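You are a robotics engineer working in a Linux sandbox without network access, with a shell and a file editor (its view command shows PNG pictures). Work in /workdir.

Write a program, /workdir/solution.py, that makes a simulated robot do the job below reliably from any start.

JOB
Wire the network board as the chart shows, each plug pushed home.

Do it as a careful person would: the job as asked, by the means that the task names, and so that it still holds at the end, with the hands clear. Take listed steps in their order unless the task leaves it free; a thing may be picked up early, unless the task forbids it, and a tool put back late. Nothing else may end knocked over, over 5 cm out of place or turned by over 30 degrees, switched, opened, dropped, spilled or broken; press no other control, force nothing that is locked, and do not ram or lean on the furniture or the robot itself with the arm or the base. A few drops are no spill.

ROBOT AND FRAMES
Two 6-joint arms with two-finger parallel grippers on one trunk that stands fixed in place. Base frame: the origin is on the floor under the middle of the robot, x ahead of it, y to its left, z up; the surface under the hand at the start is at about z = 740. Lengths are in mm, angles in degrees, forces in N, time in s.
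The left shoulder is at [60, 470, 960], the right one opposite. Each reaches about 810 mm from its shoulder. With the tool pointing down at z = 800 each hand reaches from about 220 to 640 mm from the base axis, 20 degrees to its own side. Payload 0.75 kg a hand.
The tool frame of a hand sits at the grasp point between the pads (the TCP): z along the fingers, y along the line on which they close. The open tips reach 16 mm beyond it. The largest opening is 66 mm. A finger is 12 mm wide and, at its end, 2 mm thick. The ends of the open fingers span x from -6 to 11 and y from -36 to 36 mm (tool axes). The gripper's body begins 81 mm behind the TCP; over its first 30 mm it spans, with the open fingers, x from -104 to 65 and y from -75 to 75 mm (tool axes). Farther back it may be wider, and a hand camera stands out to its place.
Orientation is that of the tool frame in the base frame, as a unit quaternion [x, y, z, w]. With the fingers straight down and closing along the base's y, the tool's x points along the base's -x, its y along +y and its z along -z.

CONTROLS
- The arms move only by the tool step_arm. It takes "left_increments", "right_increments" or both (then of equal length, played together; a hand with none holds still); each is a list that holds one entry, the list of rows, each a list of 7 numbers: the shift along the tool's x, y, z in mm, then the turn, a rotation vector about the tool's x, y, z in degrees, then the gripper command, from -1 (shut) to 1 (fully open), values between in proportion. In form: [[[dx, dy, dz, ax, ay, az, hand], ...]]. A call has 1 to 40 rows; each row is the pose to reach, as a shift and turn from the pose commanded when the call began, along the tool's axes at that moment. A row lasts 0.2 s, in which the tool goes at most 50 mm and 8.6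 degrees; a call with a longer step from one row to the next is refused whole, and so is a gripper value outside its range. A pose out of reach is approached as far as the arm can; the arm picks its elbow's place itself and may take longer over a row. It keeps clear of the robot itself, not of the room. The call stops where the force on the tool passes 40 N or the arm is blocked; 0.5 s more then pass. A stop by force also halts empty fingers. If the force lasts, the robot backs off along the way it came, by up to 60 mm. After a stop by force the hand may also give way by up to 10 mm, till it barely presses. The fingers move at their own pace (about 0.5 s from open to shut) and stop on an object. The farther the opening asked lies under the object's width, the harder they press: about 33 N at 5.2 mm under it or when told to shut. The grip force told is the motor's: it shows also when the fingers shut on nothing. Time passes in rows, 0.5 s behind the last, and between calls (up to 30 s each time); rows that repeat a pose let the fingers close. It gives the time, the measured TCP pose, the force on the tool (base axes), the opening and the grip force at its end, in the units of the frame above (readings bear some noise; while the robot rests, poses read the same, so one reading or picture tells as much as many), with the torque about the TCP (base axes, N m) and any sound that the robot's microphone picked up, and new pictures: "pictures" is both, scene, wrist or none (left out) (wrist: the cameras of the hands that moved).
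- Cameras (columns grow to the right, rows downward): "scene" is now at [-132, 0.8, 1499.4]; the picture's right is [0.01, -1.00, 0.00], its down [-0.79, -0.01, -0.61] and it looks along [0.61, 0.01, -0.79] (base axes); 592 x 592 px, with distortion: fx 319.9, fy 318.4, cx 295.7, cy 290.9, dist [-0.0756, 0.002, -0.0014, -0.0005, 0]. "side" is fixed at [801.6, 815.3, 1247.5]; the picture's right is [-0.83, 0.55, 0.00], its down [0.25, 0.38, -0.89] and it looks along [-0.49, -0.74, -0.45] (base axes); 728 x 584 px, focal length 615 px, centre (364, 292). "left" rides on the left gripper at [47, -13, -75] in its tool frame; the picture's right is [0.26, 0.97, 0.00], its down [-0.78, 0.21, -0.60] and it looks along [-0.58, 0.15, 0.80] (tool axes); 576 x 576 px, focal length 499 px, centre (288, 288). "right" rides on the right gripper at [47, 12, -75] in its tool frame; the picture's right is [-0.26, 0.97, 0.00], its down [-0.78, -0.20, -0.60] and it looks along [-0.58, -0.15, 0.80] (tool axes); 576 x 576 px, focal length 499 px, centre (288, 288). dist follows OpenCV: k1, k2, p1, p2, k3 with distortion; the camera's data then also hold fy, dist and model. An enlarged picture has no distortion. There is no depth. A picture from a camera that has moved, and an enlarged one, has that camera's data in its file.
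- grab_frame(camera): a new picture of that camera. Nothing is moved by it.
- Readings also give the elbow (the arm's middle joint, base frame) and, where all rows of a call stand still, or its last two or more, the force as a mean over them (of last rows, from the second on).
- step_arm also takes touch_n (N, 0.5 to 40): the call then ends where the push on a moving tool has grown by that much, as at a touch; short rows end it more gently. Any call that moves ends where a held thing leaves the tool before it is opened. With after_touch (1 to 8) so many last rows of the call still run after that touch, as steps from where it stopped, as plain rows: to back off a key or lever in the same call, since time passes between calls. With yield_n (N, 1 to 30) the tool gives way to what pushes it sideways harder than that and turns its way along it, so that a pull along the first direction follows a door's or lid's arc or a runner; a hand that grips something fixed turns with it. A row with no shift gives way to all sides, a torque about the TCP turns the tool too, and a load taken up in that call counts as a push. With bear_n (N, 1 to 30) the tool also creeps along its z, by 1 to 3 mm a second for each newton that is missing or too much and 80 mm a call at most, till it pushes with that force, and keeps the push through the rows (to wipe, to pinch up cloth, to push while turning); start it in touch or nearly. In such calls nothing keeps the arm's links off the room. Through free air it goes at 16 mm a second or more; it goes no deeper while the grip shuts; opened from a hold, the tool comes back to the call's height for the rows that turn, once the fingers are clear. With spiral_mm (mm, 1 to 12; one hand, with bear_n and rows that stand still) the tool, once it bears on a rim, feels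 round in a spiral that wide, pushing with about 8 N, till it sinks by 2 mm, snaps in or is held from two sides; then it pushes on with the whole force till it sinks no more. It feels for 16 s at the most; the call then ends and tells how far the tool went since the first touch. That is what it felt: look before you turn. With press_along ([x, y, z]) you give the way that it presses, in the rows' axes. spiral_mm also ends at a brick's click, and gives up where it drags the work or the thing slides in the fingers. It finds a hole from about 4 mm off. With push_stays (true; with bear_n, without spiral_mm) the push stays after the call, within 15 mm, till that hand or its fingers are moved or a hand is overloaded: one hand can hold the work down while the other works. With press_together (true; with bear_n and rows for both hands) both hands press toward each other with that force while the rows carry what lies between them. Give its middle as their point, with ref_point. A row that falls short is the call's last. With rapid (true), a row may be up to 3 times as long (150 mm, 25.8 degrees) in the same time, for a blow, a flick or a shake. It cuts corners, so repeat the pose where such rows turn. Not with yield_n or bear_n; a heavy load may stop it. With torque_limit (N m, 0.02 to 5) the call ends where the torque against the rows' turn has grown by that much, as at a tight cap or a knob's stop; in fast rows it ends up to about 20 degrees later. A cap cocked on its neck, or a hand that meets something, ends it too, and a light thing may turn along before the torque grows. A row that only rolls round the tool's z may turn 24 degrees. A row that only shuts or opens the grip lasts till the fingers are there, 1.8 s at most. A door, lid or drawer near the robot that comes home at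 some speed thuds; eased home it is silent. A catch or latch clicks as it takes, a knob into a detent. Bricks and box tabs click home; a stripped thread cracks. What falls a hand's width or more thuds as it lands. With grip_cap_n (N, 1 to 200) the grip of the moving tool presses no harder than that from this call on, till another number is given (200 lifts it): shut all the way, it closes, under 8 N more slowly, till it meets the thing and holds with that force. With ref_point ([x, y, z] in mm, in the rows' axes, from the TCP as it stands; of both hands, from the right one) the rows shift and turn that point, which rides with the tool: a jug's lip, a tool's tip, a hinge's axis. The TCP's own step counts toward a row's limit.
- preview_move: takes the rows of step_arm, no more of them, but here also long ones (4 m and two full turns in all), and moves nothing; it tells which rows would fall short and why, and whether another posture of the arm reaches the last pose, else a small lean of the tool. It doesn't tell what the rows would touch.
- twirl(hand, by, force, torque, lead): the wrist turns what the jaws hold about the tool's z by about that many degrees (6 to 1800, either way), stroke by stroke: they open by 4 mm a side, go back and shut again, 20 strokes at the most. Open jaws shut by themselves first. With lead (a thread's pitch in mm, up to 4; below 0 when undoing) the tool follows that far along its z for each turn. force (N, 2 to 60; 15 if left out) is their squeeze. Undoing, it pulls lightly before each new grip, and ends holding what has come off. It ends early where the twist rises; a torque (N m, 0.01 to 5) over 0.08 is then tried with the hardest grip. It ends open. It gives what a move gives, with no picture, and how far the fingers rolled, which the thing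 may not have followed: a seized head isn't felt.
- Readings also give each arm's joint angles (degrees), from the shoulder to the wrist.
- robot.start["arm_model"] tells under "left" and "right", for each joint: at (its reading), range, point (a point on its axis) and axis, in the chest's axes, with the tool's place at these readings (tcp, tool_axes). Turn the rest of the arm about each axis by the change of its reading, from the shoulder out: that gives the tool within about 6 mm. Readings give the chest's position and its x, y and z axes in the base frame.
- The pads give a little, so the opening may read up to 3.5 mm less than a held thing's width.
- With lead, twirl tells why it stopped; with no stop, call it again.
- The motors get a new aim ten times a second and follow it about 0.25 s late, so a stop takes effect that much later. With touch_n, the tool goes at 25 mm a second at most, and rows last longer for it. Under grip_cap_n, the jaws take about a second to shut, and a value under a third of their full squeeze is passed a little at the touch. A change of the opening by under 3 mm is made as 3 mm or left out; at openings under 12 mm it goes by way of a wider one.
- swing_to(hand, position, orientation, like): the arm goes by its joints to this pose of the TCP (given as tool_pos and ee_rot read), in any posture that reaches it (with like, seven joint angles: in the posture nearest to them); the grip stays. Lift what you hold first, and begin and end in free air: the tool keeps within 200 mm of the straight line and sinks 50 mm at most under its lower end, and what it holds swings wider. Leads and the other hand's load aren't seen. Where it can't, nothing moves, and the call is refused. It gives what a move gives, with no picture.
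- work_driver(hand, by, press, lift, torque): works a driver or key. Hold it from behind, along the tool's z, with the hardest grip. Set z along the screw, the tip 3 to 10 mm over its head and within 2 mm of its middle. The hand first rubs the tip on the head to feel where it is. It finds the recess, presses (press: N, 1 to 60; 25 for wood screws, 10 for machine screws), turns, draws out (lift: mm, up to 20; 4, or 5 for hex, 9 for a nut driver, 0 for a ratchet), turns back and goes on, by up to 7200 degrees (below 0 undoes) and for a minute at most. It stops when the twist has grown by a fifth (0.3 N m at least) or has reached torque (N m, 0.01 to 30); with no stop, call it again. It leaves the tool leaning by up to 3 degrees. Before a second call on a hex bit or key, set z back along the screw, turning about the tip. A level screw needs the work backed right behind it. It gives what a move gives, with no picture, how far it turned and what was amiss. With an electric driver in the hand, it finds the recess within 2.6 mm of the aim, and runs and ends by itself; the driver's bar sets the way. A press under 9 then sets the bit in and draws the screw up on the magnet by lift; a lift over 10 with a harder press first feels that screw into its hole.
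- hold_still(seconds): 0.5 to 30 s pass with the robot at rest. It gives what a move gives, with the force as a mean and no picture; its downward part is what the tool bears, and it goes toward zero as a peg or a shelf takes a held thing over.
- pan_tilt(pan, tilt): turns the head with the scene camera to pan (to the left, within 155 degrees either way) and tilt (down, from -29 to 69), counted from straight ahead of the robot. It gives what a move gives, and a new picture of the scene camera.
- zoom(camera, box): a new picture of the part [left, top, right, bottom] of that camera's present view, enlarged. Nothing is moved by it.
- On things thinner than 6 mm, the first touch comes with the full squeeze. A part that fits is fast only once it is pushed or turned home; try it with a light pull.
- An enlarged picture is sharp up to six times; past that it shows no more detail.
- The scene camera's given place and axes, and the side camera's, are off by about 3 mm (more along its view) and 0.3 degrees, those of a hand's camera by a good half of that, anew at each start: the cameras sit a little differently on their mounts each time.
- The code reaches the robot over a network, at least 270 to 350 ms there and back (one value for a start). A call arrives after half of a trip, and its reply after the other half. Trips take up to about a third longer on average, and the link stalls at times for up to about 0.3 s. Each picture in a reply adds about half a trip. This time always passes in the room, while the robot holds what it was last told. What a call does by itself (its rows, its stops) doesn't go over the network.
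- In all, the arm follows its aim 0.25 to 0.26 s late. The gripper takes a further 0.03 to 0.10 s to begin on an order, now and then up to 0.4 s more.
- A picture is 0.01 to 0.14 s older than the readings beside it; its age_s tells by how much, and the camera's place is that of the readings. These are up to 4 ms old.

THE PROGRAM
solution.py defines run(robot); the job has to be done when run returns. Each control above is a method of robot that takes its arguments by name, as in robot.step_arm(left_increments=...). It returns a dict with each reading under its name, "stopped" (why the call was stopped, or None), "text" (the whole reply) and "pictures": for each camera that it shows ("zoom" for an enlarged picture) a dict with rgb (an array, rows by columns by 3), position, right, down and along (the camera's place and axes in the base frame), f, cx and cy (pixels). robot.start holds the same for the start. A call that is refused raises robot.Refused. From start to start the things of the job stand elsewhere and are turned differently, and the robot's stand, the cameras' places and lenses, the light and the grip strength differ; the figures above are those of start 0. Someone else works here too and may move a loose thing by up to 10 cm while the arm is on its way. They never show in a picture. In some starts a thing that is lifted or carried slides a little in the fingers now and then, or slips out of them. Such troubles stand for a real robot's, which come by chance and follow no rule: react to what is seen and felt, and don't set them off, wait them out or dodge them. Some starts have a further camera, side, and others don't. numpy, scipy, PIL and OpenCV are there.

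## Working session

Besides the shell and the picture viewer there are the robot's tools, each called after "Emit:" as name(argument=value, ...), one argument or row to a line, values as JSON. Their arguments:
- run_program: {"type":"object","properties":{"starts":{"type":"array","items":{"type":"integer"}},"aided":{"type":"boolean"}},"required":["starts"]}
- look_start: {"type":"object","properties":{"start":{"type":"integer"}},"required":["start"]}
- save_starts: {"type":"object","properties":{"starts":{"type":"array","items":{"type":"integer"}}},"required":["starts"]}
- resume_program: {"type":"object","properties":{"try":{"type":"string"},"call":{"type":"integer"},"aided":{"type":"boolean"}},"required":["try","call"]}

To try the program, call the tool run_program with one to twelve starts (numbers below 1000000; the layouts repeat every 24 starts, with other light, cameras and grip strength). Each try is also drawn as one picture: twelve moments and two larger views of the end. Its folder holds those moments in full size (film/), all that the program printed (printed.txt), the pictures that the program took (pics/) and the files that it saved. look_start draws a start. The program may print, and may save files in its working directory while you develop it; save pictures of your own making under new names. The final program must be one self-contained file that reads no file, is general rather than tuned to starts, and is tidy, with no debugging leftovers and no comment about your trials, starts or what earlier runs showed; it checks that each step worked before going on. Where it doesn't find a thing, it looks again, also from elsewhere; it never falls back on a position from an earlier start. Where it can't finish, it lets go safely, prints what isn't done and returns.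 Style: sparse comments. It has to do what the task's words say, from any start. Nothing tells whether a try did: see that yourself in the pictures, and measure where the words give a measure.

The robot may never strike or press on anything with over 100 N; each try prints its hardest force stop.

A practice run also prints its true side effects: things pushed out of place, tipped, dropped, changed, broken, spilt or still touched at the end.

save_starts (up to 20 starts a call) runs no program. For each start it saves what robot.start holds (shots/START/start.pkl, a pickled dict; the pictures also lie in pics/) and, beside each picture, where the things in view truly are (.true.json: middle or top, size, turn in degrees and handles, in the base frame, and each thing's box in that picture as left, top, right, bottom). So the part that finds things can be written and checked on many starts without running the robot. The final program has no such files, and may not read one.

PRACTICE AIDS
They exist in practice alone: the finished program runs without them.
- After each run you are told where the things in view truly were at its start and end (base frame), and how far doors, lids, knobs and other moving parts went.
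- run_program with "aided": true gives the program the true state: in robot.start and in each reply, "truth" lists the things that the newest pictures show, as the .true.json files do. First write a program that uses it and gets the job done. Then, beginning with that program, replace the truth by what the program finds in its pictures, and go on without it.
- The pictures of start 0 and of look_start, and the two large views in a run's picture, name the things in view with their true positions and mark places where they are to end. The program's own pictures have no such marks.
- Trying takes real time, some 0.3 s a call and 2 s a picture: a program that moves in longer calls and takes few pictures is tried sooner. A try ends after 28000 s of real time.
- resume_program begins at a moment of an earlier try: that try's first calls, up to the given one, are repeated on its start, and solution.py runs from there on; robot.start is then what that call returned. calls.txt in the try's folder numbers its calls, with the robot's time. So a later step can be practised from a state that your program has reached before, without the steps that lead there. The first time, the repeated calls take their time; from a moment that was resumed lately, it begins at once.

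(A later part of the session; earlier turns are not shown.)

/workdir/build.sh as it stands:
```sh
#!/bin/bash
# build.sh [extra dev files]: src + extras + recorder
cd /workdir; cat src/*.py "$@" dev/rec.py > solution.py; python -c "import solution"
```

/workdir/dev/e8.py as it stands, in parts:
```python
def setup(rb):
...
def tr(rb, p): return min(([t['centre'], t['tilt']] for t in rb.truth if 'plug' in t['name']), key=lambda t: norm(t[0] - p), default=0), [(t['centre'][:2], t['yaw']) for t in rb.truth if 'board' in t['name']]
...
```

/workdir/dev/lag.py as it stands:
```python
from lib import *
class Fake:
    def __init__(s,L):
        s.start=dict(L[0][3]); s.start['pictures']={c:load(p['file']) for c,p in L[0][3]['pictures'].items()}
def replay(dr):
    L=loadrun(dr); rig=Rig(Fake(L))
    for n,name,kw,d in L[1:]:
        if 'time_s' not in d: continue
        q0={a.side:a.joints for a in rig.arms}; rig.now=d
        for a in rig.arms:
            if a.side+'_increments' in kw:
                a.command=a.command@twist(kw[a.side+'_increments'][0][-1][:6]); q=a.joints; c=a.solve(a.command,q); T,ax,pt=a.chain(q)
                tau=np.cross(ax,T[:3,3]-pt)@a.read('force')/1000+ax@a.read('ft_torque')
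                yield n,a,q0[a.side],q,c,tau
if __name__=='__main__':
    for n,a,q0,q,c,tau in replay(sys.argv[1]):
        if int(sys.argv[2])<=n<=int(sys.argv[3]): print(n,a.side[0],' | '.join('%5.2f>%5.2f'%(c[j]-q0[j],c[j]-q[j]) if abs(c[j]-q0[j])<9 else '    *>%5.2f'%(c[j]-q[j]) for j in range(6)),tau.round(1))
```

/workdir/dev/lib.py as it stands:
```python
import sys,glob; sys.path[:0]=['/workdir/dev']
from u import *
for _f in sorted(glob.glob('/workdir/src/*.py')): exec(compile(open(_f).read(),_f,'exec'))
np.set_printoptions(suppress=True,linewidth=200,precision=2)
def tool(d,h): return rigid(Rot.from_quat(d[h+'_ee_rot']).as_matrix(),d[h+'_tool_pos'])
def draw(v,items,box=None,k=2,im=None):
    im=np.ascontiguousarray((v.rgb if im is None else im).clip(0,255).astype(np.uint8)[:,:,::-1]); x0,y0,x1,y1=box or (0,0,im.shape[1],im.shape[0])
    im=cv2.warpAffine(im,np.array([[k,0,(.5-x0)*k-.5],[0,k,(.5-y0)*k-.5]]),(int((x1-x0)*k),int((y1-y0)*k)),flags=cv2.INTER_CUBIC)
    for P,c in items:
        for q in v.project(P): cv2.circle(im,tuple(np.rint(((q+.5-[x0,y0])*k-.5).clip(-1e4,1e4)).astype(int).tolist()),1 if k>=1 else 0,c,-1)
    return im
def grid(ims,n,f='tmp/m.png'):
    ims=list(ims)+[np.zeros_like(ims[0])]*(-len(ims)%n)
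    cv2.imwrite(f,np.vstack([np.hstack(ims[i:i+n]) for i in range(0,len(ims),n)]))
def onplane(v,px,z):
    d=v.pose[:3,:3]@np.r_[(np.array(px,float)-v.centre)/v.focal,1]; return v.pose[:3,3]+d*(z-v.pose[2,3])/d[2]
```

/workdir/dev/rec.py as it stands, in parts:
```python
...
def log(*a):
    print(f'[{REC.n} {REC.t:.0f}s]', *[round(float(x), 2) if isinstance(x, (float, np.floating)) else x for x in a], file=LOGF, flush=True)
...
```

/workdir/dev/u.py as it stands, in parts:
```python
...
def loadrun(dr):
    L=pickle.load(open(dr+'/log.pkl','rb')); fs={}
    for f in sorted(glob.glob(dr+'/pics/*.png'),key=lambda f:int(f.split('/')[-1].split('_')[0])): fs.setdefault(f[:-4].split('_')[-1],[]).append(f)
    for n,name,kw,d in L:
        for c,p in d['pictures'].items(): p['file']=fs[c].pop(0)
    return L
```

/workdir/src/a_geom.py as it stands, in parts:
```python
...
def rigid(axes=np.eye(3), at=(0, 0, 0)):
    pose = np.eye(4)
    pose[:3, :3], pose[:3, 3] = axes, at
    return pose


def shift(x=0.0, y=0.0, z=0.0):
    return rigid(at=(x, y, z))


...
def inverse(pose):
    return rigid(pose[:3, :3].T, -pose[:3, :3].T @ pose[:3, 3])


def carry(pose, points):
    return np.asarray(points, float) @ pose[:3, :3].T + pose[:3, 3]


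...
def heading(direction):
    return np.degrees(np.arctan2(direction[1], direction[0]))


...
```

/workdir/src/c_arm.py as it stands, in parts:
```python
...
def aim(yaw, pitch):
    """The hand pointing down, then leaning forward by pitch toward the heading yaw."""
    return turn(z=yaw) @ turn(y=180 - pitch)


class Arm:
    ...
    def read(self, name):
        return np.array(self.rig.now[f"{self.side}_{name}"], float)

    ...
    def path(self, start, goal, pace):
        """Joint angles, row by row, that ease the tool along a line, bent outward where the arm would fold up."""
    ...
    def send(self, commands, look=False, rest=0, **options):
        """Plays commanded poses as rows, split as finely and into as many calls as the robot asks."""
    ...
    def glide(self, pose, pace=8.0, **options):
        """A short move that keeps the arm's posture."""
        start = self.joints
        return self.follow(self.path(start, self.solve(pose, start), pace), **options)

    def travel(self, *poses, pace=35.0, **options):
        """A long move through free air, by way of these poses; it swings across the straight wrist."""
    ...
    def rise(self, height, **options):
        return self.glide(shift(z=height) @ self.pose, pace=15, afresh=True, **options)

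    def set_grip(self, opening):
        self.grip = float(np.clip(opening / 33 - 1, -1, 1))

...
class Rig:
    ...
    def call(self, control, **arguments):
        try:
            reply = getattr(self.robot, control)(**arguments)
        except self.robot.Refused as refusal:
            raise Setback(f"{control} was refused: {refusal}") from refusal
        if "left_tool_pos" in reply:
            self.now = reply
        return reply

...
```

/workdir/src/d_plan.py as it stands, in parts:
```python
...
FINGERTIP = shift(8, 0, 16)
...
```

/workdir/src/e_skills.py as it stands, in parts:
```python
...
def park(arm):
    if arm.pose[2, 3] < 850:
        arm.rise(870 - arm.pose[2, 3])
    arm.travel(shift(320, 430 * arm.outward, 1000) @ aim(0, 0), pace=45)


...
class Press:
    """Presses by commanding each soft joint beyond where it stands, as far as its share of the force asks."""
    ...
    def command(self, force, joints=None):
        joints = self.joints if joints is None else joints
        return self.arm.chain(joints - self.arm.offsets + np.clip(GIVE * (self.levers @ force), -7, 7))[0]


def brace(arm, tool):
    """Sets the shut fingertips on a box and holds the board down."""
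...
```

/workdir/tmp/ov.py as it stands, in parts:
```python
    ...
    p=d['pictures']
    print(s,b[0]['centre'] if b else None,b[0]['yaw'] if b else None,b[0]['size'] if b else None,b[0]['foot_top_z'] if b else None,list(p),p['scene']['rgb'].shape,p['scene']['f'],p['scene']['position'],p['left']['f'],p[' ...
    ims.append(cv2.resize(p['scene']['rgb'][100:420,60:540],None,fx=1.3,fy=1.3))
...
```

```bash
cd /workdir && tmp/lg 015_start1 | tail -n +7; for s in 0 4 7; do echo; tmp/lg 015_start$s "READY|\] in|push|end|>>|SETB|nose|regrip|====" 150; done
```

```text
[11 49s] ===== black 8 [363.0 -135.0 745.0 90.0 0.0 0.] [30, 35, 40, 45, 25] [(0.0, 30, 0), (1.0, 35, 0)]
[12 57s] locate [0.94] [1.0, 1.0, 0.78] 83 [-1.0 -2.1 1.7 0.3 -0.5 0.2]
[13 60s] locate [0.94] [0.94, 1.0, 0.82] 180 [-0.4 0.1 0.5 0 -0.7 -0.2]
[16 65s] shut 9.7 [-0.6 -1.2 -0.5 0.0 -0.3 -0.1] [365.1 -136.4 747.1 90.3 -0.7 -0.2]
[17 67s] locate [0.79] [0.86, 1.0, 0.59] 58 [-0.3 -0.1 0.2 0.0 -0.1 0.0 ]
[17 67s] locate [0.81] [0.86, 0.92, 0.7] 59 [-0.7 0 0.4 0 0.2 0.0 ]
[22 86s] >> stopped in row 9 (left hand): the force on the tool changed by as much as was asked
[22 86s] brace [4.94 -2.84 1.21] [16.15 60.05 74.41] [35.95 39.02 96.37 -2.3 -6.88 2.51]
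[24 90s] locate [0.86] [1.0, 0.92, 0.78] 58 [-0.2 0 0.1 0.0 -0.1 0.0 ]
[24 90s] locate [0.79] [1.0, 0.83, 0.7] 58 [-0.4 0 0.2 0.0 0 0 ]
[24 90s] board 0.82 0.0 0 [-38.3 -2.3 23.1 -0.3 0 0.2] [-38.8 -2.3 23.0 -0.4 0 0.2]
[25 93s] locate [0.88] [1.0, 0.96, 0.78] 58 [0.0 0 0.0 0.0 0.1 0.0 ]
[25 93s] locate [0.88] [1.0, 0.96, 0.78] 58 [-0.1 0.0 0.1 0.0 0.3 0.0 ]
[25 93s] board 0.74 0.7 20 [-20.2 -0.2 -0.2 0 0.3 0.0 ] [-20.3 -0.2 -0.6 0.0 0.2 0 ]
[26 95s] locate [0.83] [1.0, 0.83, 0.78] 58 [0 0 0.0 0.0 0.0 0.]
[26 95s] locate [0.83] [1.0, 0.83, 0.78] 58 [-0.1 0.0 0.0 0.0 0.1 0 ]
[26 95s] board 0.67 0.59 17 [-14.0 -0.2 -1.1 0.1 0.3 -0.1] [-14.1 0 -1.2 0.1 0.2 -0.1]
[27 97s] READY 8 [-11.5 0.0 0.1 0 -0.1 0 ] 29.55 [52.01 53.27 62.52 -31.24 49.96 70.78]
[28 99s] in [-7.9 1.4 -0.4 0.1 -0.1 -0.2]
[29 100s] push 3 [-7.4 0.2 -1.5 0 0.5 0.0 ] [0.57 3.94 -1.41]
[30 102s] push 6 [-6.8 -0.4 -1.5 0.0 0.5 -0.1] [-2.99 3.05 -1.4 ] [[501.0, -39.0, 773.0], 91] [([591.0, 61.0], -91.0)]
[32 104s] push 9 [-6.6 -0.7 -1.3 0.2 0.5 -0.3] [-8.36 0.67 -2.08]
[33 106s] push 12 [-4.4 -0.2 -0.8 0.5 0.1 0.1] [-7.27 5.85 -2.2 ]
[34 107s] push 15 [-4.2 -0.4 -0.8 0.9 0.4 -0.1] [-14.65 0.4 -2.67]
[36 110s] push 18 [-3.9 -0.4 -0.8 0.7 0.4 -0.1] [-16.77 0.65 -4.92]
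[37 111s] push 21 [-2.9 -0.2 -0.6 0.8 0.3 0.0 ] [-16.83 2.9 -5.13] [[504.0, -39.0, 774.0], 90] [([591.0, 61.0], -91.0)]
[38 113s] push 24 [-2.7 -0.3 -0.6 0.8 0.4 0.0 ] [-23.11 -2.02 -6.41]
[40 116s] push 27 [28.6 -25.0 4.7 -1.7 -1.4 -0.3] [-11.62 07 -9.13]
[41 117s] push 30 [38.0 -29.8 5.2 -2.0 -1.7 -0.7] [-13.12 -4.23 -8.23]
[42 119s] push 33 [39.5 -30.4 5.9 -1.5 -2.1 -1.1] [-11.51 -2.44 -8.78] [[546.0, -69.0, 779.0], 82] [([624.0, 37.0], -86.0)]
[44 121s] end [38.7 -30.6 3.4 -1.4 -1.6 -1.1] ([[545.0, -70.0, 776.0], 82], [([622.0, 36.0], -86.0)])
[53 145s] ===== blue 2 [436.2 303.9 747.0 84.8 0.0 0.0 ] [30, 35, 40, 45, 25] [(0.0, 30, 0), (1.0, 20, 0)]
[54 153s] locate [0.88, 0.15, 0.23, 0.43, 0.28, 0.35] [0.56, 1.0, 0.7] 107 [-2.0 -2.3 0.2 1.3 -0.5 -1.1]
[55 156s] locate [0.74, 0.33, 0.23, 0.37, 0.27, 0.23] [0.71, 0.81, 0.57] 235 [-0.8 0 0.9 -0.2 -2.2 -0.9]
[59 162s] shut 12.0 [-0.6 -1.7 -1.5 0 0.1 0.5] [438.2 300.9 748.0 85.9 -2.2 -0.9]
[60 164s] locate [0.61] [0.53, 0.84, 0.3] 77 [-0.1 0.2 0.2 0 0.2 0.0 ]
[60 164s] locate [0.67] [0.44, 0.81, 0.59] 75 [-0.7 0.1 0.4 0.0 2.1 0 ]
[66 188s] locate [0.67] [0.91, 0.41, 0.0] 82 [1.3 6.1 3.6 -0.1 0.5 0 ]
[67 190s] locate [0.72] [0.88, 0.55, 0.0] 186 [-0.5 0.1 0.3 0 0.4 0.0 ]
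[71 197s] nose 6.8 [-0.6 0.2 0.4 0.3 -0.3 0.0 ] [45.74 28.31 89.01 30.45 55.33 -79.79] [55.13 42.57 112.61 -16.07 -68.03 8.47]
[74 205s] locate [0.71] [0.11, 0.94, 0.43] 122 [0.0 0.6 0.1 0.2 0.5 89.2]
[75 207s] locate [0.71] [0.1, 0.92, 0.49] 256 [-0.7 -0.1 0.4 0.1 0.3 89.7]
[78 211s] regrip 13.9 [-0.3 2.9 -0.4 0.1 0 -0.5] [55.28 43.32 112.38 -15.73 -68.66 -81.29]
[86 236s] >> stopped in row 5 (right hand): the force on the tool changed by as much as was asked
[86 236s] brace [-2.6 -4.52 -16.44] [19.21 -21.08 73.4 ] [46.3 60.13 49.73 0.02 31.84 0 ]
[88 241s] locate [0.56] [0.21, 0.88, 0.38] 77 [0.2 0.2 -0.1 -0.1 0.5 90.0 ]
[88 241s] locate [0.58] [0.21, 0.88, 0.43] 76 [-0.5 0.0 0.1 0 1.8 90.0 ]
[88 241s] board 0.13 0.0 0 [-41.9 -4.1 23.0 -0.5 0.2 -0.3] [-18.0 -2.7 23.6 -3.1 0.0 -0.1]
[89 244s] locate [0.62] [0.21, 0.94, 0.43] 78 [0.1 0.1 -0.1 0 0.2 90.0 ]
[89 244s] locate [0.55] [0.79, 0.47, 0.46] 77 [-0.2 0.1 0.6 0 -0.8 90.0 ]
[89 244s] board 0.18 0.07 27 [-20.4 0 0.9 -0.1 0.4 -0.1] [-46.4 -2.3 0.2 2.7 0.5 -0.2]
[89 244s] SETBACK the socket is not seen
[95 264s] real 365.39 cpu 9.32

[11 48s] ===== black 8 [363.0 -135.0 745.0 90.0 0.0 0.] [30, 35, 40, 45, 25] [(0.0, 30, 0), (1.0, 35, 0)]
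[23 85s] >> stopped in row 8 (left hand): the force on the tool changed by as much as was asked
[28 96s] READY 8 [-11.6 -0.1 0.3 0.0 0.2 0.1] 30.92 [53.58 49.19 71.19 -35.1 46.2 76.18]
[29 98s] in [-7.8 0.7 -1.9 0.2 0.3 0.2]
[30 99s] push 3 [-7.6 0.2 -1.9 0.3 0.3 0.0 ] [1.92 6.5 -1.89]
[31 101s] push 6 [-7.4 0.1 -1.9 0.4 0.4 0.1] [-1.4 7.25 -1.24] [[483.0, -50.0, 773.0], 89] [([573.0, 51.0], -91.0)]
[33 104s] push 9 [-7.0 -0.7 -1.3 0.5 0.4 0.0 ] [-4.19 6.12 -0.86]
[34 105s] push 12 [-6.7 -1.0 -0.4 0.4 0.4 -0.1] [-9.22 2.36 -2.03]
[35 106s] push 15 [-5.2 -0.7 0.0 0.3 0.2 0.3] [-8.23 7.12 -5.13]
[37 109s] push 18 [-5.1 -0.8 0.1 0.4 0.2 0.1] [-13.09 5.36 -5.88]
[38 110s] push 21 [-4.4 -0.9 0.1 0.5 0.1 0.2] [-13.84 6.96 -6.44] [[486.0, -50.0, 775.0], 89] [([573.0, 51.0], -91.0)]
[39 112s] push 24 [-4.3 -0.8 0.1 0.5 0.2 0.2] [-18.66 2.55 -6.73]
[41 114s] push 27 [24.0 -24.3 3.9 -1.6 -1.0 0.0 ] [-6.38 6.11 -9.98]
[42 116s] push 30 [36.2 -32.3 6.3 -2.0 -1.5 -0.9] [-11.62 -3.57 -8.21]
[43 117s] push 33 [39.5 -32.8 7.1 -2.0 -1.9 -0.6] [-6.45 1.83 -8.92] [[529.0, -83.0, 780.0], 82] [([606.0, 24.0], -85.0)]
[45 120s] end [37.6 -33.3 3.7 -1.9 -1.3 -0.3] ([[528.0, -83.0, 777.0], 82], [([604.0, 24.0], -85.0)])
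[54 142s] ===== blue 2 [473.8 426.9 747.0 95.2 0.0 0.0 ] [30, 35, 40, 45, 25] [(7.946143458874262, 10, -16), (8.0, 10, -24)]
[58 156s] >> stopped in row 3 (left hand): the force on the tool passed its limit at 40 N 
[58 156s] SETBACK the left arm was stopped: stopped in row 3 (left hand): the force on the tool passed its limit at 40 N 

[11 48s] ===== black 8 [363.4 -132.0 745.0 92.9 0.0 0.0 ] [30, 35, 40, 45, 25] [(0.0, 30, 0), (1.0, 35, 0)]
[23 85s] >> stopped in row 6 (left hand): the force on the tool changed by as much as was asked
[31 99s] READY 8 [-12.0 -1.9 -1.2 -0.5 0.2 -0.2] 30.08 [47.41 41.69 86.39 -38.24 38.24 77.46]
[32 101s] in [-7.9 1.4 0.9 -0.1 0.2 0.1]
[33 102s] push 3 [-7.7 1.4 0.9 0.0 0.2 0.0 ] [-0.62 2.53 -0.77]
[34 104s] push 6 [-6.9 0.8 0.6 0.1 0.1 0.0 ] [-2.79 3.51 -1.54] [[491.0, -119.0, 775.0], 90] [([584.0, -21.0], -92.0)]
[36 106s] push 9 [-6.5 0.3 0.4 0.6 0.2 -0.1] [-8.18 0.11 -2.15]
[37 108s] push 12 [-6.2 0.3 0.2 -0.1 0.3 0.4] [-9.89 3.53 -2.28]
[38 109s] push 15 [-6.1 0.4 0 0.2 0.3 0.2] [-13.46 2.34 -3.65]
[40 112s] push 18 [4.1 -4.9 2.6 0.0 -0.5 0.4] [-8.94 3.8 -5.59]
[41 113s] push 21 [21.4 -16.3 4.5 -1.2 -0.5 0.6] [-12.09 1.01 -6.33] [[519.0, -137.0, 778.0], 78] [([602.0, -35.0], -89.0)]
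[42 115s] push 24 [29.0 -24.8 4.4 -2.0 -1.0 0.2] [-8.03 2.31 -8.23]
[44 117s] push 27 [30.0 -25.5 4.7 -2.0 -1.0 0.1] [-9.52 1.01 -9.1 ]
[45 119s] push 30 [32.5 -26.3 5.5 -1.7 -1.4 -0.1] [-10.33 0.58 -8.55]
[46 120s] push 33 [34.6 -26.5 7.5 -1.1 -1.8 -0.6] [-10.86 -0.4 -8.63] [[532.0, -148.0, 781.0], 76] [([612.0, -44.0], -87.0)]
[48 123s] end [34.2 -26.8 5.1 -1.1 -1.4 -0.5] ([[532.0, -148.0, 778.0], 77], [([611.0, -44.0], -87.0)])
[56 144s] ===== blue 2 [432.0 319.0 747.0 90.0 0.0 0.] [30, 35, 40, 45, 25] [(0.0, 30, 0), (1.0, 20, 0)]
[72 194s] nose 6.8 [0.0 0.3 0.1 0.2 0.0 -0.1] [44.48 26.75 90.8 35.78 53.78 -85.11] [55.47 39.69 114.18 -15.69 -64.57 6.47]
[79 207s] regrip 13.8 [0.1 0.7 0.1 -0.1 -0.2 0.1] [54.88 40.43 113.68 -15.96 -65.1 96.39]
[88 231s] >> stopped in row 4 (right hand): the force on the tool changed by as much as was asked
[91 239s] SETBACK the socket is not seen

[11 50s] ===== black 8 [363.0 -185.0 745.0 90.0 0.0 0.] [30, 35, 40, 45, 25] [(0.0, 30, 0), (1.0, 35, 0)]
[23 88s] >> stopped in row 5 (left hand): the force on the tool changed by as much as was asked
[28 99s] READY 8 [-11.8 0.3 -0.3 -0.3 0.3 0.1] 30.29 [41.6 35.01 99.92 -43.28 28.62 76.9 ]
[29 101s] in [-7.9 0.8 -0.9 0.3 0.2 -0.1]
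[30 103s] push 3 [-7.8 0.8 -1.0 0 0.3 0.1] [-2.83 0.77 0.31]
[31 104s] push 6 [-7.6 0.2 -0.7 -0.1 0.3 0 ] [-4.29 -0.64 -2.18] [[492.0, -179.0, 773.0], 90] [([580.0, -76.0], -89.0)]
[33 107s] push 9 [-6.8 -0.3 -0.3 -0.1 0.5 0 ] [-7.14 0.37 -0.7 ]
[34 108s] push 12 [-5.3 -0.4 0.4 -0.1 0.3 0.3] [-8.93 0.92 -2.49]
[35 110s] push 15 [-5.0 -0.5 0.6 -0.2 0.4 0.3] [-12.64 -0.55 -5.2 ]
[37 112s] push 18 [-4.9 -0.6 0.6 0 0.4 0.1] [-16.41 -0.62 -4.83]
[38 114s] push 21 [-4.0 -0.6 0.3 0.1 0.4 0.3] [-17.83 09 -4.78] [[496.0, -179.0, 774.0], 90] [([580.0, -76.0], -89.0)]
[39 115s] push 24 [-2.2 -0.9 0.5 0.1 0.2 0.6] [-18.55 1.41 -5.71]
[41 118s] >> heard: snap
[41 118s] push 27 [-0.6 -1.0 0.8 0.4 0.3 0.3] [-22.69 -0.54 -6.26]
[43 120s] end [-0.1 -0.3 0.8 0.1 0.4 0.6] ([[499.0, -179.0, 775.0], 88], [([580.0, -76.0], -89.0)])
[51 141s] ===== blue 2 [444.8 379.9 747.0 81.9 0.0 0.0 ] [30, 35, 40, 45, 25] [(3.6240120002160694, 30, -8), (4.0, 30, -16)]
[56 157s] >> stopped in row 3 (left hand): the force on the tool passed its limit at 41 N 
[56 157s] SETBACK the left arm was stopped: stopped in row 3 (left hand): the force on the tool passed its limit at 41 N 
```

```bash
cd /workdir
python - <<'E'
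s=open('/workdir/dev/lag.py').read()
s=s.replace("""            if a.side+'_inc""","""            if name=='swing_to' and kw['hand']==a.side: a.command=rigid(Rot.from_quat(kw['orientation']).as_matrix(),kw['position'])
            if a.side+'_inc""").replace("; q=a.joints; c=","; a.command=a.reading if d['stopped'] else a.command; q=a.joints; c=")
open('/workdir/dev/lag.py','w').write(s)
E
python - <<'E'
import sys; sys.path[:0]=['dev']
from lag import *
for s in (1,4):
    L=loadrun(f'runs/015_start{s}')
    for c in (22,23,30,31,35,38,39,40,42,44): print(c,'L' if 'left_increments' in L[c][2] else 'R',L[c][3]['left_tool_pos'],L[c][3]['left_force'],L[c][3]['right_tool_pos'],L[c][3]['right_force'],L[c][3]['right_ft_torque'])
D=[]
for s in (0,1,4,7):
    for n,a,q0,q,c,tau in replay(f'runs/015_start{s}'):
        if n<43: D.append(np.r_[c-q,tau,a.side=='left',s])
        if s==7 and 29<=n<=41 or s==7 and 53<n<57: print(n,a.side,c-q,tau,a.read('force'))
D=np.array(D)
for side in (0,1):
  for j in range(6):
    d=D[(D[:,12]==side)&(abs(D[:,j])<9)]; p=np.polyfit(d[:,j],d[:,6+j],1); print(side,j,'give',round(-1/p[0],3),'off',round(p[1],2),'res',np.std(np.polyval(p,d[:,j])-d[:,6+j]).round(2),'range',np.ptp(d[:,j]).round(1))
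E
```

```text
22 L [545.5, 118.4, 810.1] [3.9, -2.4, -0.5] [434.0, -46.0, 828.1] [0.6, 0.6, -0.5] [0.0, -0.02, 0.06]
23 L [544.8, 118.4, 810.3] [0.7, -2.5, 25.6] [433.9, -46.0, 828.0] [1.5, 1.0, -0.6] [0.01, 0.0, 0.0]
30 R [545.8, 119.9, 810.6] [0.6, 0.7, 27.7] [499.4, -47.8, 783.8] [-3.1, 3.1, -2.2] [0.08, -0.01, 0.05]
31 L [537.7, 109.8, 810.2] [1.1, -2.0, 28.5] [499.5, -47.9, 783.8] [-0.9, 7.5, -1.5] [0.02, 0.05, -0.04]
35 L [537.2, 110.2, 810.0] [1.5, 1.5, 30.3] [502.1, -48.1, 784.6] [-15.8, -0.8, -4.5] [0.18, 0.2, 0.28]
38 R [536.6, 109.9, 810.1] [1.7, 2.8, 31.3] [503.5, -48.0, 784.8] [-24.0, -2.9, -7.5] [0.22, 0.21, 0.2]
39 L [536.6, 109.7, 809.9] [0.9, 5.1, 33.9] [503.5, -48.0, 784.7] [-23.1, -2.6, -6.5] [0.22, 0.2, 0.23]
40 R [488.4, 103.8, 751.8] [-0.1, 0.1, 9.3] [533.7, -73.0, 789.3] [-9.6, -2.1, -9.0] [0.38, 0.16, 0.25]
42 R [488.3, 103.9, 751.8] [1.6, -1.8, 6.9] [544.3, -78.5, 790.2] [-13.2, -3.8, -8.9] [0.25, 0.12, 0.3]
44 R [518.9, 141.3, 752.3] [-0.9, 1.5, 0.6] [543.6, -78.6, 787.9] [-3.9, -5.8, -2.2] [0.23, -0.3, 0.31]
22 R [539.8, 43.1, 820.7] [0.8, 1.6, 3.2] [428.1, -125.9, 829.6] [-1.2, -3.6, 0.9] [0.03, 0.0, 0.08]
23 L [541.7, 42.3, 819.2] [0.3, -0.1, 1.8] [428.0, -125.8, 829.6] [-0.4, -0.5, -0.7] [0.01, -0.06, 0.01]
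30 R [541.4, 42.1, 818.8] [-0.7, -0.4, 27.4] [488.0, -128.0, 784.0] [3.0, 4.3, -2.8] [-0.03, 0.03, -0.01]
31 R [541.4, 42.0, 818.8] [0.2, 0.4, 27.2] [486.3, -130.5, 783.3] [0.3, 1.4, -3.1] [0.03, -0.03, 0.0]
35 L [538.6, 39.1, 818.8] [0.6, 3.8, 30.0] [491.7, -128.4, 785.0] [-4.1, 3.8, -0.9] [0.02, 0.15, -0.07]
38 R [538.3, 39.1, 818.8] [1.0, 2.5, 28.9] [492.4, -128.7, 784.6] [-13.3, 2.1, -3.2] [0.08, 0.18, 0.13]
39 L [516.1, 18.7, 814.5] [-0.7, -1.8, 10.4] [492.6, -128.9, 784.6] [-9.9, 3.1, -6.6] [0.05, 0.22, 0.1]
40 R [491.6, 31.9, 759.9] [1.1, -1.2, 6.3] [502.2, -134.5, 787.0] [-9.7, 4.9, -2.0] [0.11, 0.27, 0.16]
42 R [491.5, 31.9, 760.0] [-0.1, -2.4, 7.9] [526.0, -154.8, 788.6] [-8.8, 2.2, -8.5] [0.15, 0.21, 0.2]
44 R [491.4, 31.9, 760.2] [6.0, -2.3, 7.4] [526.9, -155.5, 788.9] [-10.0, 0.5, -9.6] [0.27, 0.13, 0.18]
29 right [-0.5   0.67 -0.36 -1.2  -0.31  0.68] [ 0.07 -0.36  2.42  0.27  1.27 -0.02] [-7.7 -5.   3.9]
30 right [-0.62 -0.32  0.16 -1.2  -0.17  0.81] [0.73 0.65 0.54 0.23 0.05 0.03] [-1.3  1.  -0.8]
31 right [-1.25 -0.38 -0.05 -1.49 -0.36  0.87] [1.3  1.41 1.95 0.45 0.25 0.  ] [-5.  -0.5 -1.5]
32 left [ 2.16  4.73  2.7   0.45  1.94 -0.31] [ -3.87 -20.61 -12.8   -0.63  -4.27  -0.09] [ 6.3  1.7 29.4]
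33 right [-1.78 -0.46 -0.13 -2.22 -0.5   1.43] [ 2.56  1.8   2.41  0.67  0.28 -0.01] [-7.2  1.2 -1.7]
34 right [-2.34 -0.42 -0.53 -2.18 -0.11  1.01] [ 2.7   2.49  3.15  0.82  0.42 -0.  ] [-8.3  0.7 -2.6]
35 right [-3.1  -0.43 -0.8  -2.62 -0.42  0.99] [3.66 4.1  4.77 1.28 0.63 0.02] [-11.4   0.8  -4.7]
36 left [ 4.31  4.94  2.8   0.86  2.29 -0.09] [ -5.72 -20.58 -12.96  -0.84  -4.38   0.  ] [ 8.9  2.7 29.2]
37 right [-3.8  -0.53 -1.03 -2.84 -0.53  1.14] [ 3.9   4.96  6.64  1.46  1.18 -0.04] [-15.8  -1.9  -5. ]
38 right [-4.29 -0.66 -1.23 -3.31 -0.26  1.5 ] [ 4.86  4.12  6.12  1.49  1.06 -0.06] [-16.7  -0.1  -3.1]
39 right [-4.8  -0.71 -1.6  -3.23  0.19  1.08] [6.35 5.03 6.71 1.95 0.77 0.12] [-18.9   2.2  -4.8]
40 left [ 6.4   5.02  3.1   1.58  2.58 -0.21] [ -8.63 -22.15 -14.93  -1.55  -5.38  -0.22] [16.2  1.5 30.4]
41 right [-5.51 -0.78 -1.73 -3.82 -0.15  1.72] [ 6.67  6.74  9.18  2.12  1.5  -0.05] [-23.6  -0.7  -6.5]
54 left [-0.82  1.74 -0.42 -1.48 -0.29  0.75] [ 0.95 -4.81  1.34  0.45  2.51 -0.19] [-10.9   0.3  18.7]
55 left [-1.44  2.57 -0.39 -1.48 -1.33  0.46] [ 1.14 -8.01  2.22  0.53  4.31 -0.34] [-17.5   1.6  31.1]
56 left [0. 0. 0. 0. 0. 0.] [ 0.93 -1.39 -0.71 -0.02 -0.05 -0.11] [-0.6 -2.1  3.6]
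0 0 give 0.754 off -0.03 res 0.52 range 7.6
0 1 give 0.446 off 1.18 res 1.92 range 2.3
0 2 give 0.309 off 0.36 res 1.27 range 2.7
0 3 give 1.417 off -0.34 res 0.43 range 4.5
0 4 give 1.576 off 0.26 res 0.82 range 1.5
0 5 give 30.526 off 0.02 res 0.05 range 3.1
1 0 give 0.821 off 0.1 res 0.61 range 6.9
1 1 give 0.285 off -1.35 res 2.24 range 7.1
1 2 give 0.231 off 0.47 res 1.95 range 3.9
1 3 give 31.612 off 0.01 res 0.3 range 8.1
1 4 give 0.656 off -0.56 res 0.74 range 4.1
1 5 give -1687.834 off -0.01 res 0.06 range 7.6
```

```bash
cd /workdir; cat > dev/e9.py <<'E'
def main(rb):
    rig = setup(rb); L, R = rig.arms; B = rig.board; u = B[:3, 0]
    def bt(): return tr(rb, B[:3, 3])[1]
    for arm, other, v, h, pitch, vp in ((L, R, 110, 58, 30, -80), (L, R, 70, 58, 50, None), (R, L, -90, 56, 40, 272)):
        p = carry(B, (75, v, h)); T = shift(*p) @ aim(heading(p - arm.shoulder), pitch) @ inverse(FINGERTIP)
        try:
            pr = brace(arm, T); tip = lambda a: carry(inverse(B), (a.pose @ FINGERTIP)[:3, 3])
            for f in (0, 3, 6, 9, 12, 15, 18, 21):
                arm.send([pr.command((0, 0, -27) - u * g) for g in (f - 2, f - 1, f)], rest=2, look=f == 21); log('pull', f, tip(arm), arm.read('mean force'), arm.joints)
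            log(bt())
            if vp:
                pr = Press(arm, (arm.pose @ FINGERTIP)[:3, 3]); arm.send([pr.command((0, 0, -30))]); other.set_grip(0)
                G = B @ shift(0, vp, 35) @ aim(0, 45) @ shift(2, 0, -16)
                other.travel(shift(-50, 0, 40) @ G, shift(-8) @ G)
                try: other.glide(shift(20) @ G, pace=3, touch_n=3)
                except Setback: pass
                pp = Press(other, (other.pose @ FINGERTIP)[:3, 3]); t0 = tip(other)
                for f in range(6, 37, 3):
                    other.send([pp.command(u * g) for g in (f - 2, f - 1, f)], rest=2); log('push', f, tip(other) - t0, other.read('mean force'), tip(arm))
                    if (tip(other) - t0)[0] > 12: break
                other.glide(shift(-30) @ other.pose, afresh=True, look=True); log(bt()); park(other)
        except Setback as e: log('SETBACK', e); park(other)
        arm.rise(40); park(arm)
E
./build.sh dev/e8.py dev/e9.py
```

```text
(no output)
```

Emit:
run_program(
  starts=[1,4],
  aided=true,
)

```text
start 1: the program ran to its end; ended at 220 s after 80 calls; force stops 0; side effects: none; picture: runs/016_start1/film.png
truly, at the start (base frame, mm): network board middle [591.0, 61.0, 815.0], turned -91.0 degrees; blue network lead middle [404.0, 162.0, 745.0]; network plug middle [411.0, 292.0, 748.0], turned -99.0 degrees; network plug middle [435.0, 291.0, 747.0], turned 13.0 degrees; yellow network lead middle [372.0, 247.0, 749.0]; network plug middle [343.0, 377.0, 747.0], turned 34.0 degrees; network plug middle [383.0, 381.0, 747.0], turned -17.0 degrees; green network lead middle [330.0, 208.0, 754.0]; network plug middle [244.0, 309.0, 748.0], turned 117.0 degrees; network plug middle [278.0, 329.0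, 747.0], turned 47.0 degrees; black power lead middle [337.0, -278.0, 743.0]; power plug middle [323.0, -148.0, 745.0], turned 0.0 degrees; power plug middle [363.0, -148.0, 745.0], turned 0.0 degrees; black power lead middle [258.0, -232.0, 743.0]; power plug middle [234.0, -104.0, 745.0], turned 4.0 degrees; power plug middle [274.0, -101.0, 745.0], turned 5.0 degrees
truly, at the end (base frame, mm): network board middle [615.0, 62.0, 815.0], turned -90.0 degrees; blue network lead middle [404.0, 162.0, 745.0]; network plug middle [411.0, 292.0, 748.0], turned -99.0 degrees; network plug middle [435.0, 291.0, 747.0], turned 13.0 degrees; yellow network lead middle [372.0, 247.0, 749.0]; network plug middle [343.0, 377.0, 747.0], turned 34.0 degrees; network plug middle [383.0, 381.0, 747.0], turned -17.0 degrees; green network lead middle [330.0, 208.0, 754.0]; network plug middle [244.0, 309.0, 748.0], turned 117.0 degrees; network plug middle [278.0, 329.0, 747.0], turned 47.0 degrees; black power lead middle [337.0, -278.0, 743.0]; power plug middle [323.0, -148.0, 745.0], turned 0.0 degrees; power plug middle [363.0, -148.0, 745.0], turned 0.0 degrees; black power lead middle [258.0, -232.0, 743.0]; power plug middle [234.0, -104.0, 745.0], turned 4.0 degrees; power plug middle [274.0, -101.0, 745.0], turned 5.0 degrees

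start 4: the program ran to its end; ended at 215 s after 79 calls; force stops 0; side effects: none; picture: runs/016_start4/film.png
truly, at the start (base frame, mm): network board middle [584.0, -21.0, 815.0], turned -92.0 degrees; blue network lead middle [412.0, 175.0, 745.0]; network plug middle [392.0, 306.0, 747.0], turned -13.0 degrees; network plug middle [432.0, 306.0, 747.0], turned 22.0 degrees; yellow network lead middle [364.0, 257.0, 753.0]; network plug middle [333.0, 386.0, 747.0], turned 38.0 degrees; network plug middle [372.0, 391.0, 747.0], turned 17.0 degrees; green network lead middle [289.0, 228.0, 751.0]; network plug middle [246.0, 353.0, 748.0], turned 41.0 degrees; network plug middle [285.0, 361.0, 747.0], turned 33.0 degrees; black power lead middle [347.0, -276.0, 743.0]; power plug middle [324.0, -148.0, 745.0], turned 4.0 degrees; power plug middle [364.0, -145.0, 745.0], turned 4.0 degrees; black power lead middle [263.0, -236.0, 743.0]; power plug middle [245.0, -107.0, 745.0], turned 2.0 degrees; power plug middle [285.0, -106.0, 745.0], turned 2.0 degrees
truly, at the end (base frame, mm): network board middle [603.0, -21.0, 815.0], turned -92.0 degrees; blue network lead middle [412.0, 175.0, 745.0]; network plug middle [392.0, 306.0, 747.0], turned -13.0 degrees; network plug middle [432.0, 306.0, 747.0], turned 22.0 degrees; yellow network lead middle [364.0, 257.0, 753.0]; network plug middle [333.0, 386.0, 747.0], turned 38.0 degrees; network plug middle [372.0, 391.0, 747.0], turned 17.0 degrees; green network lead middle [289.0, 228.0, 751.0]; network plug middle [246.0, 353.0, 748.0], turned 41.0 degrees; network plug middle [285.0, 361.0, 747.0], turned 33.0 degrees; black power lead middle [347.0, -276.0, 743.0]; power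 plug middle [324.0, -148.0, 745.0], turned 4.0 degrees; power plug middle [364.0, -145.0, 745.0], turned 4.0 degrees; black power lead middle [263.0, -236.0, 743.0]; power plug middle [245.0, -107.0, 745.0], turned 2.0 degrees; power plug middle [285.0, -106.0, 745.0], turned 2.0 degrees
```

```bash
cd /workdir && tmp/lg 016_start1 . 150 | tail -n +7;  tmp/lg 016_start4 . 70 | tail -n +7
```

```text
[12 56s] >> stopped in row 6 (left hand): the force on the tool changed by as much as was asked
[12 56s] brace [-1.0 -0.93 1.56] [74.05 110.5 75.86] [29.37 45.13 71.81 07 33.72 -0.12]
[14 60s] pull 0 [74.04 109.89 59.72] [-1.37 0.91 27.32] [29.37 45.1 71.8 -0.44 33.81 0.13]
[15 62s] pull 3 [73.99 110.06 59.8 ] [-2.36 3.42 28.36] [29.37 45.13 71.69 -0.48 34.02 0.4 ]
[16 64s] pull 6 [73.99 110.16 59.71] [6.29 0.98 29.39] [29.36 45.13 71.71 -0.47 34.0 0.39]
[17 66s] pull 9 [73.98 110.37 59.71] [6.63 2.1 30.4 ] [29.34 45.11 71.75 -0.46 33.98 0.36]
[18 68s] pull 12 [74.17 110.28 59.69] [7.96 2.46 30.07] [29.38 45.16 71.63 -0.67 34.07 0.54]
[19 70s] pull 15 [74.1 110.36 59.72] [9.37 4.56 30.8 ] [29.29 45.11 71.75 -0.24 33.95 0.17]
[20 72s] pull 18 [74.1 110.49 59.71] [10.81 4.61 30.84] [29.31 45.11 71.76 -0.39 33.95 0.14]
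[21 73s] pull 21 [74.0 110.69 59.71] [16.67 3.49 30.77] [29.3 45.07 71.83 -0.38 33.91 0.12]
[21 73s] [([591.0, 61.0], -91.0)]
[24 85s] >> stopped in row 10 (right hand): the force on the tool changed by as much as was asked
[25 87s] push 6 [0.84 -0.4 -0.68] [-0.46 7.58 -2.64] [74.03 109.06 59.63]
[26 89s] push 9 [1.01 -1.41 -0.65] [-7.49 2.56 -1.23] [74.03 109.06 59.63]
[27 90s] push 12 [1.12 -1.32 -0.54] [-8.52 6.2 -1.88] [74.13 109.16 59.63]
[28 92s] push 15 [9.27 -8.97 -0.21] [-9.89 4.01 -2.63] [74.13 109.16 59.63]
[29 94s] push 18 [21.47 -20.07 1.34] [-9.99 3.52 -2.61] [74.23 109.27 59.63]
[30 97s] [([607.0, 62.0], -89.0)]
[37 120s] >> stopped in row 6 (left hand): the force on the tool changed by as much as was asked
[37 120s] brace [0.12 2.89 1.59] [68.9 73.66 74.41] [32.16 43.18 86.31 1.29 0.83 -0.91]
[39 124s] pull 0 [75.71 74.77 60.0 ] [-1.68 1.68 27.18] [32.01 43.08 86.27 -1.4 1.15 1.55]
[40 126s] pull 3 [71.32 68.41 59.9 ] [0.19 -1.09 28.43] [32.67 43.02 86.35 1.29 1.22 -0.65]
[41 128s] pull 6 [67.26 61.7 59.81] [2.76 -1.52 29.84] [33.38 43.04 86.36 1.52 1.17 -1.34]
[42 130s] pull 9 [67.04 61.67 59.69] [04 2.33 30.48] [33.4 43.03 86.37 1.1 1.22 -1.16]
[43 132s] pull 12 [66.8 61.76 59.69] [1.83 2.38 31.5 ] [33.41 42.99 86.46 -0.68 1.14 0.83]
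[44 133s] pull 15 [53.95 42.16 59.86] [2.1 1.57 32.88] [35.53 42.96 86.47 -3.31 1.2 3.8 ]
[45 135s] pull 18 [46.81 32.37 59.74] [1.29 -0.37 33.34] [36.62 42.93 86.46 -2.39 1.37 2.68]
[46 137s] pull 21 [42.44 27.12 59.55] [4.21 -2.55 35.27] [37.21 42.88 86.62 -0.26 1.25 0.54]
[46 137s] [([607.0, 62.0], -89.0)]
[51 154s] >> stopped in row 10 (right hand): the force on the tool changed by as much as was asked
[51 154s] brace [-2.18 2.46 2.11] [71.84 -92.7 73.4 ] [39.29 55.57 55.73 0.49 29.1 -0.44]
[53 157s] pull 0 [72.78 -87.58 57.58] [-2.76 -2.64 28.03] [39.27 55.68 55.58 0.54 29.2 -0.1 ]
[54 159s] pull 3 [72.64 -87.57 57.81] [-2.19 -4.72 26.8 ] [39.34 55.68 55.49 0.16 29.38 0.01]
[55 161s] pull 6 [72.68 -87.61 57.83] [1.48 -3.57 28.29] [39.38 55.7 55.44 09 29.44 0.23]
[56 163s] pull 9 [72.51 -87.54 57.88] [6.04 -3.19 30.25] [39.31 55.64 55.58 0.42 29.31 -0.2 ]
[57 165s] pull 12 [72.45 -87.53 58.01] [6.2 -5.17 31.04] [39.35 55.57 55.73 0.21 29.13 -0.18]
[58 167s] pull 15 [72.21 -87.55 58.19] [3.2 -10.11 29.89] [39.33 55.55 55.69 0.4 29.28 -0.17]
[59 168s] pull 18 [72.04 -87.61 58.28] [7.29 -9.68 29.96] [39.33 55.52 55.71 0.43 29.34 -0.57]
[60 170s] pull 21 [71.44 -87.24 58.32] [9.59 -9.31 32.21] [39.32 55.55 55.56 0.87 29.62 -0.73]
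[60 170s] [([607.0, 62.0], -89.0)]
[65 184s] >> stopped in row 13 (left hand): the force on the tool changed by as much as was asked
[66 186s] push 6 [0.03 2.57 0.35] [-5.37 -0.67 -0.59] [71.67 -87.42 58.13]
[67 188s] push 9 [0.51 2.46 0.69] [-8.11 -0.93 0.87] [71.77 -87.32 58.33]
[68 190s] push 12 [1.0 3.97 0.66] [-9.97 0.02 0.11] [71.87 -87.32 58.43]
[69 191s] push 15 [3.13 7.13 1.59] [-11.56 0.49 -0.49] [71.87 -87.22 58.53]
[70 193s] push 18 [7.28 12.07 3.89] [-7.91 -0.16 -1.41] [71.97 -87.22 58.53]
[71 195s] push 21 [8.26 12.06 4.85] [-10.11 -0.46 -1.48] [72.17 -87.12 58.42]
[72 197s] push 24 [11.75 14.4 7.07] [-8.68 -1.08 -1.31] [72.17 -87.12 58.42]
[73 199s] push 27 [14.71 16.92 9.42] [-8.66 -0.33 -2.93] [72.27 -87.03 58.53]
[74 201s] [([615.0, 62.0], -90.0)]
[80 220s] real 259.15 cpu 4.73
[12 55s] >> stopped in row 7 (left hand): the force on the tool change
[12 55s] brace [0.7 1.21 0.87] [74.11 110.59 75.86] [35.59 52.51 57.57
[14 59s] pull 0 [75.65 111.52 58.38] [1.44 -0.78 27.23] [35.62 52.65 5
[15 61s] pull 3 [75.53 111.48 58.56] [-2.23 3.46 24.83] [35.59 52.59 5
[16 62s] pull 6 [75.53 111.38 58.46] [8.9 -1.74 27.74] [35.6 52.62 57.
[17 64s] pull 9 [75.45 111.4 58.59] [9.78 -0.92 28.86] [35.65 52.6 57.
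[18 66s] pull 12 [75.21 111.42 58.75] [4.69 4.63 26.54] [35.59 52.6 57
[19 68s] pull 15 [75.14 111.34 58.78] [14.2 1.12 28.83] [35.65 52.6 57
[20 70s] pull 18 [75.16 111.2 58.79] [17.61 -0.59 29.57] [35.68 52.56 
[21 72s] pull 21 [75.04 111.25 59.07] [18.23 2.09 30.45] [35.66 52.58 
[21 72s] [([584.0, -21.0], -92.0)]
[24 83s] >> stopped in row 9 (right hand): the force on the tool chang
[25 85s] push 6 [0.2 0.27 0.11] [-5.3 2.55 -0.5 ] [75.23 111.66 58.97]
[26 87s] push 9 [0.28 0.47 0.11] [-7.71 2.79 -1.11] [75.34 111.56 59.0
[27 88s] push 12 [0.77 0.31 0.09] [-9.79 4.13 -0.69] [75.34 111.56 59.
[28 90s] push 15 [5.39 -6.88 0.14] [-13.28 0.08 -0.55] [75.46 111.42 5
[29 92s] push 18 [14.57 -14.78 0.95] [-10.22 2.89 -1.95] [75.47 111.42
[30 94s] [([596.0, -22.0], -90.0)]
[37 119s] >> stopped in row 4 (left hand): the force on the tool chang
[37 119s] brace [-2.6 0.77 1.23] [69.28 74.22 74.41] [38.47 49.22 73.6
[39 122s] pull 0 [72.29 70.58 58.74] [-2.58 2.36 26.98] [38.48 49.29 7
[40 124s] pull 3 [66.27 62.82 59.07] [0.76 0.39 28.42] [39.37 49.23 73
[41 126s] pull 6 [64.73 61.01 59.13] [-1.41 4.09 29.18] [39.53 49.22 7
[42 128s] pull 9 [64.41 60.78 59.1 ] [1.81 2.82 31.89] [39.49 49.2 73.
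[43 129s] pull 12 [64.38 60.62 59.14] [1.63 5.51 32.35] [39.59 49.2 73
[44 131s] pull 15 [38.41 29.26 59.02] [03 04 31.5 ] [43.0 49.18 73.7 0
[45 133s] pull 18 [27.28 18.15 56.26] [5.45 -5.24 28.36] [44.3 49.39 7
[46 135s] pull 21 [27.24 18.18 56.3 ] [6.81 -4.31 28.29] [44.38 49.37 
[46 135s] [([596.0, -22.0], -90.0)]
[51 151s] >> stopped in row 8 (right hand): the force on the tool chan
[51 151s] brace [-2.08 1.92 0.86] [71.65 -92.46 73.4 ] [34.41 44.44 78
[53 154s] pull 0 [73.19 -88.23 56.36] [-3.56 -2.45 26.16] [34.38 44.51
[54 156s] pull 3 [73.26 -88.26 56.4 ] [-1.38 -3.23 27.72] [34.45 44.5 
[55 158s] pull 6 [73.18 -88.27 56.45] [3.55 -2.22 29.08] [34.39 44.52 
[56 160s] pull 9 [72.95 -88.33 56.58] [3.2 -4.15 25.79] [34.49 44.52 7
[57 162s] pull 12 [73.03 -88.24 56.48] [10.94 -1.97 28.5 ] [34.47 44.5
[58 164s] pull 15 [72.93 -88.24 56.48] [10.17 -4.61 31.13] [34.48 44.5
[59 165s] pull 18 [72.88 -88.23 56.61] [10.57 -5.9 31.13] [34.54 44.51
[60 167s] pull 21 [72.75 -88.2 56.58] [11.97 -7.58 31.36] [34.49 44.48
[60 167s] [([595.0, -21.0], -90.0)]
[65 181s] >> stopped in row 13 (left hand): the force on the tool chan
[66 183s] push 6 [0.69 0.08 0.64] [-5.22 -1.2 -0.36] [72.87 -87.7 56.8
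[67 184s] push 9 [1.1 1.61 0.66] [-6.45 -0.52 -1.43] [72.87 -87.7 56.7
[68 186s] push 12 [2.25 1.11 1.68] [-8.24 -1.4 -2.2 ] [72.87 -87.7 56.
[69 188s] push 15 [4.75 6.79 2.01] [-8.57 -1.19 -2.0 ] [72.87 -87.7 56
[70 190s] push 18 [6.9 10.26 2.75] [-7.75 -1.36 -1.55] [72.87 -87.8 56
[71 192s] push 21 [10.0 15.58 3.68] [-9.32 0.24 -2.73] [72.87 -87.8 56
[72 194s] push 24 [13.05 19.18 5.78] [-9.52 0.18 -3.26] [72.87 -87.8 5
[73 196s] [([603.0, -21.0], -92.0)]
[79 214s] real 256.82 cpu 4.64
```

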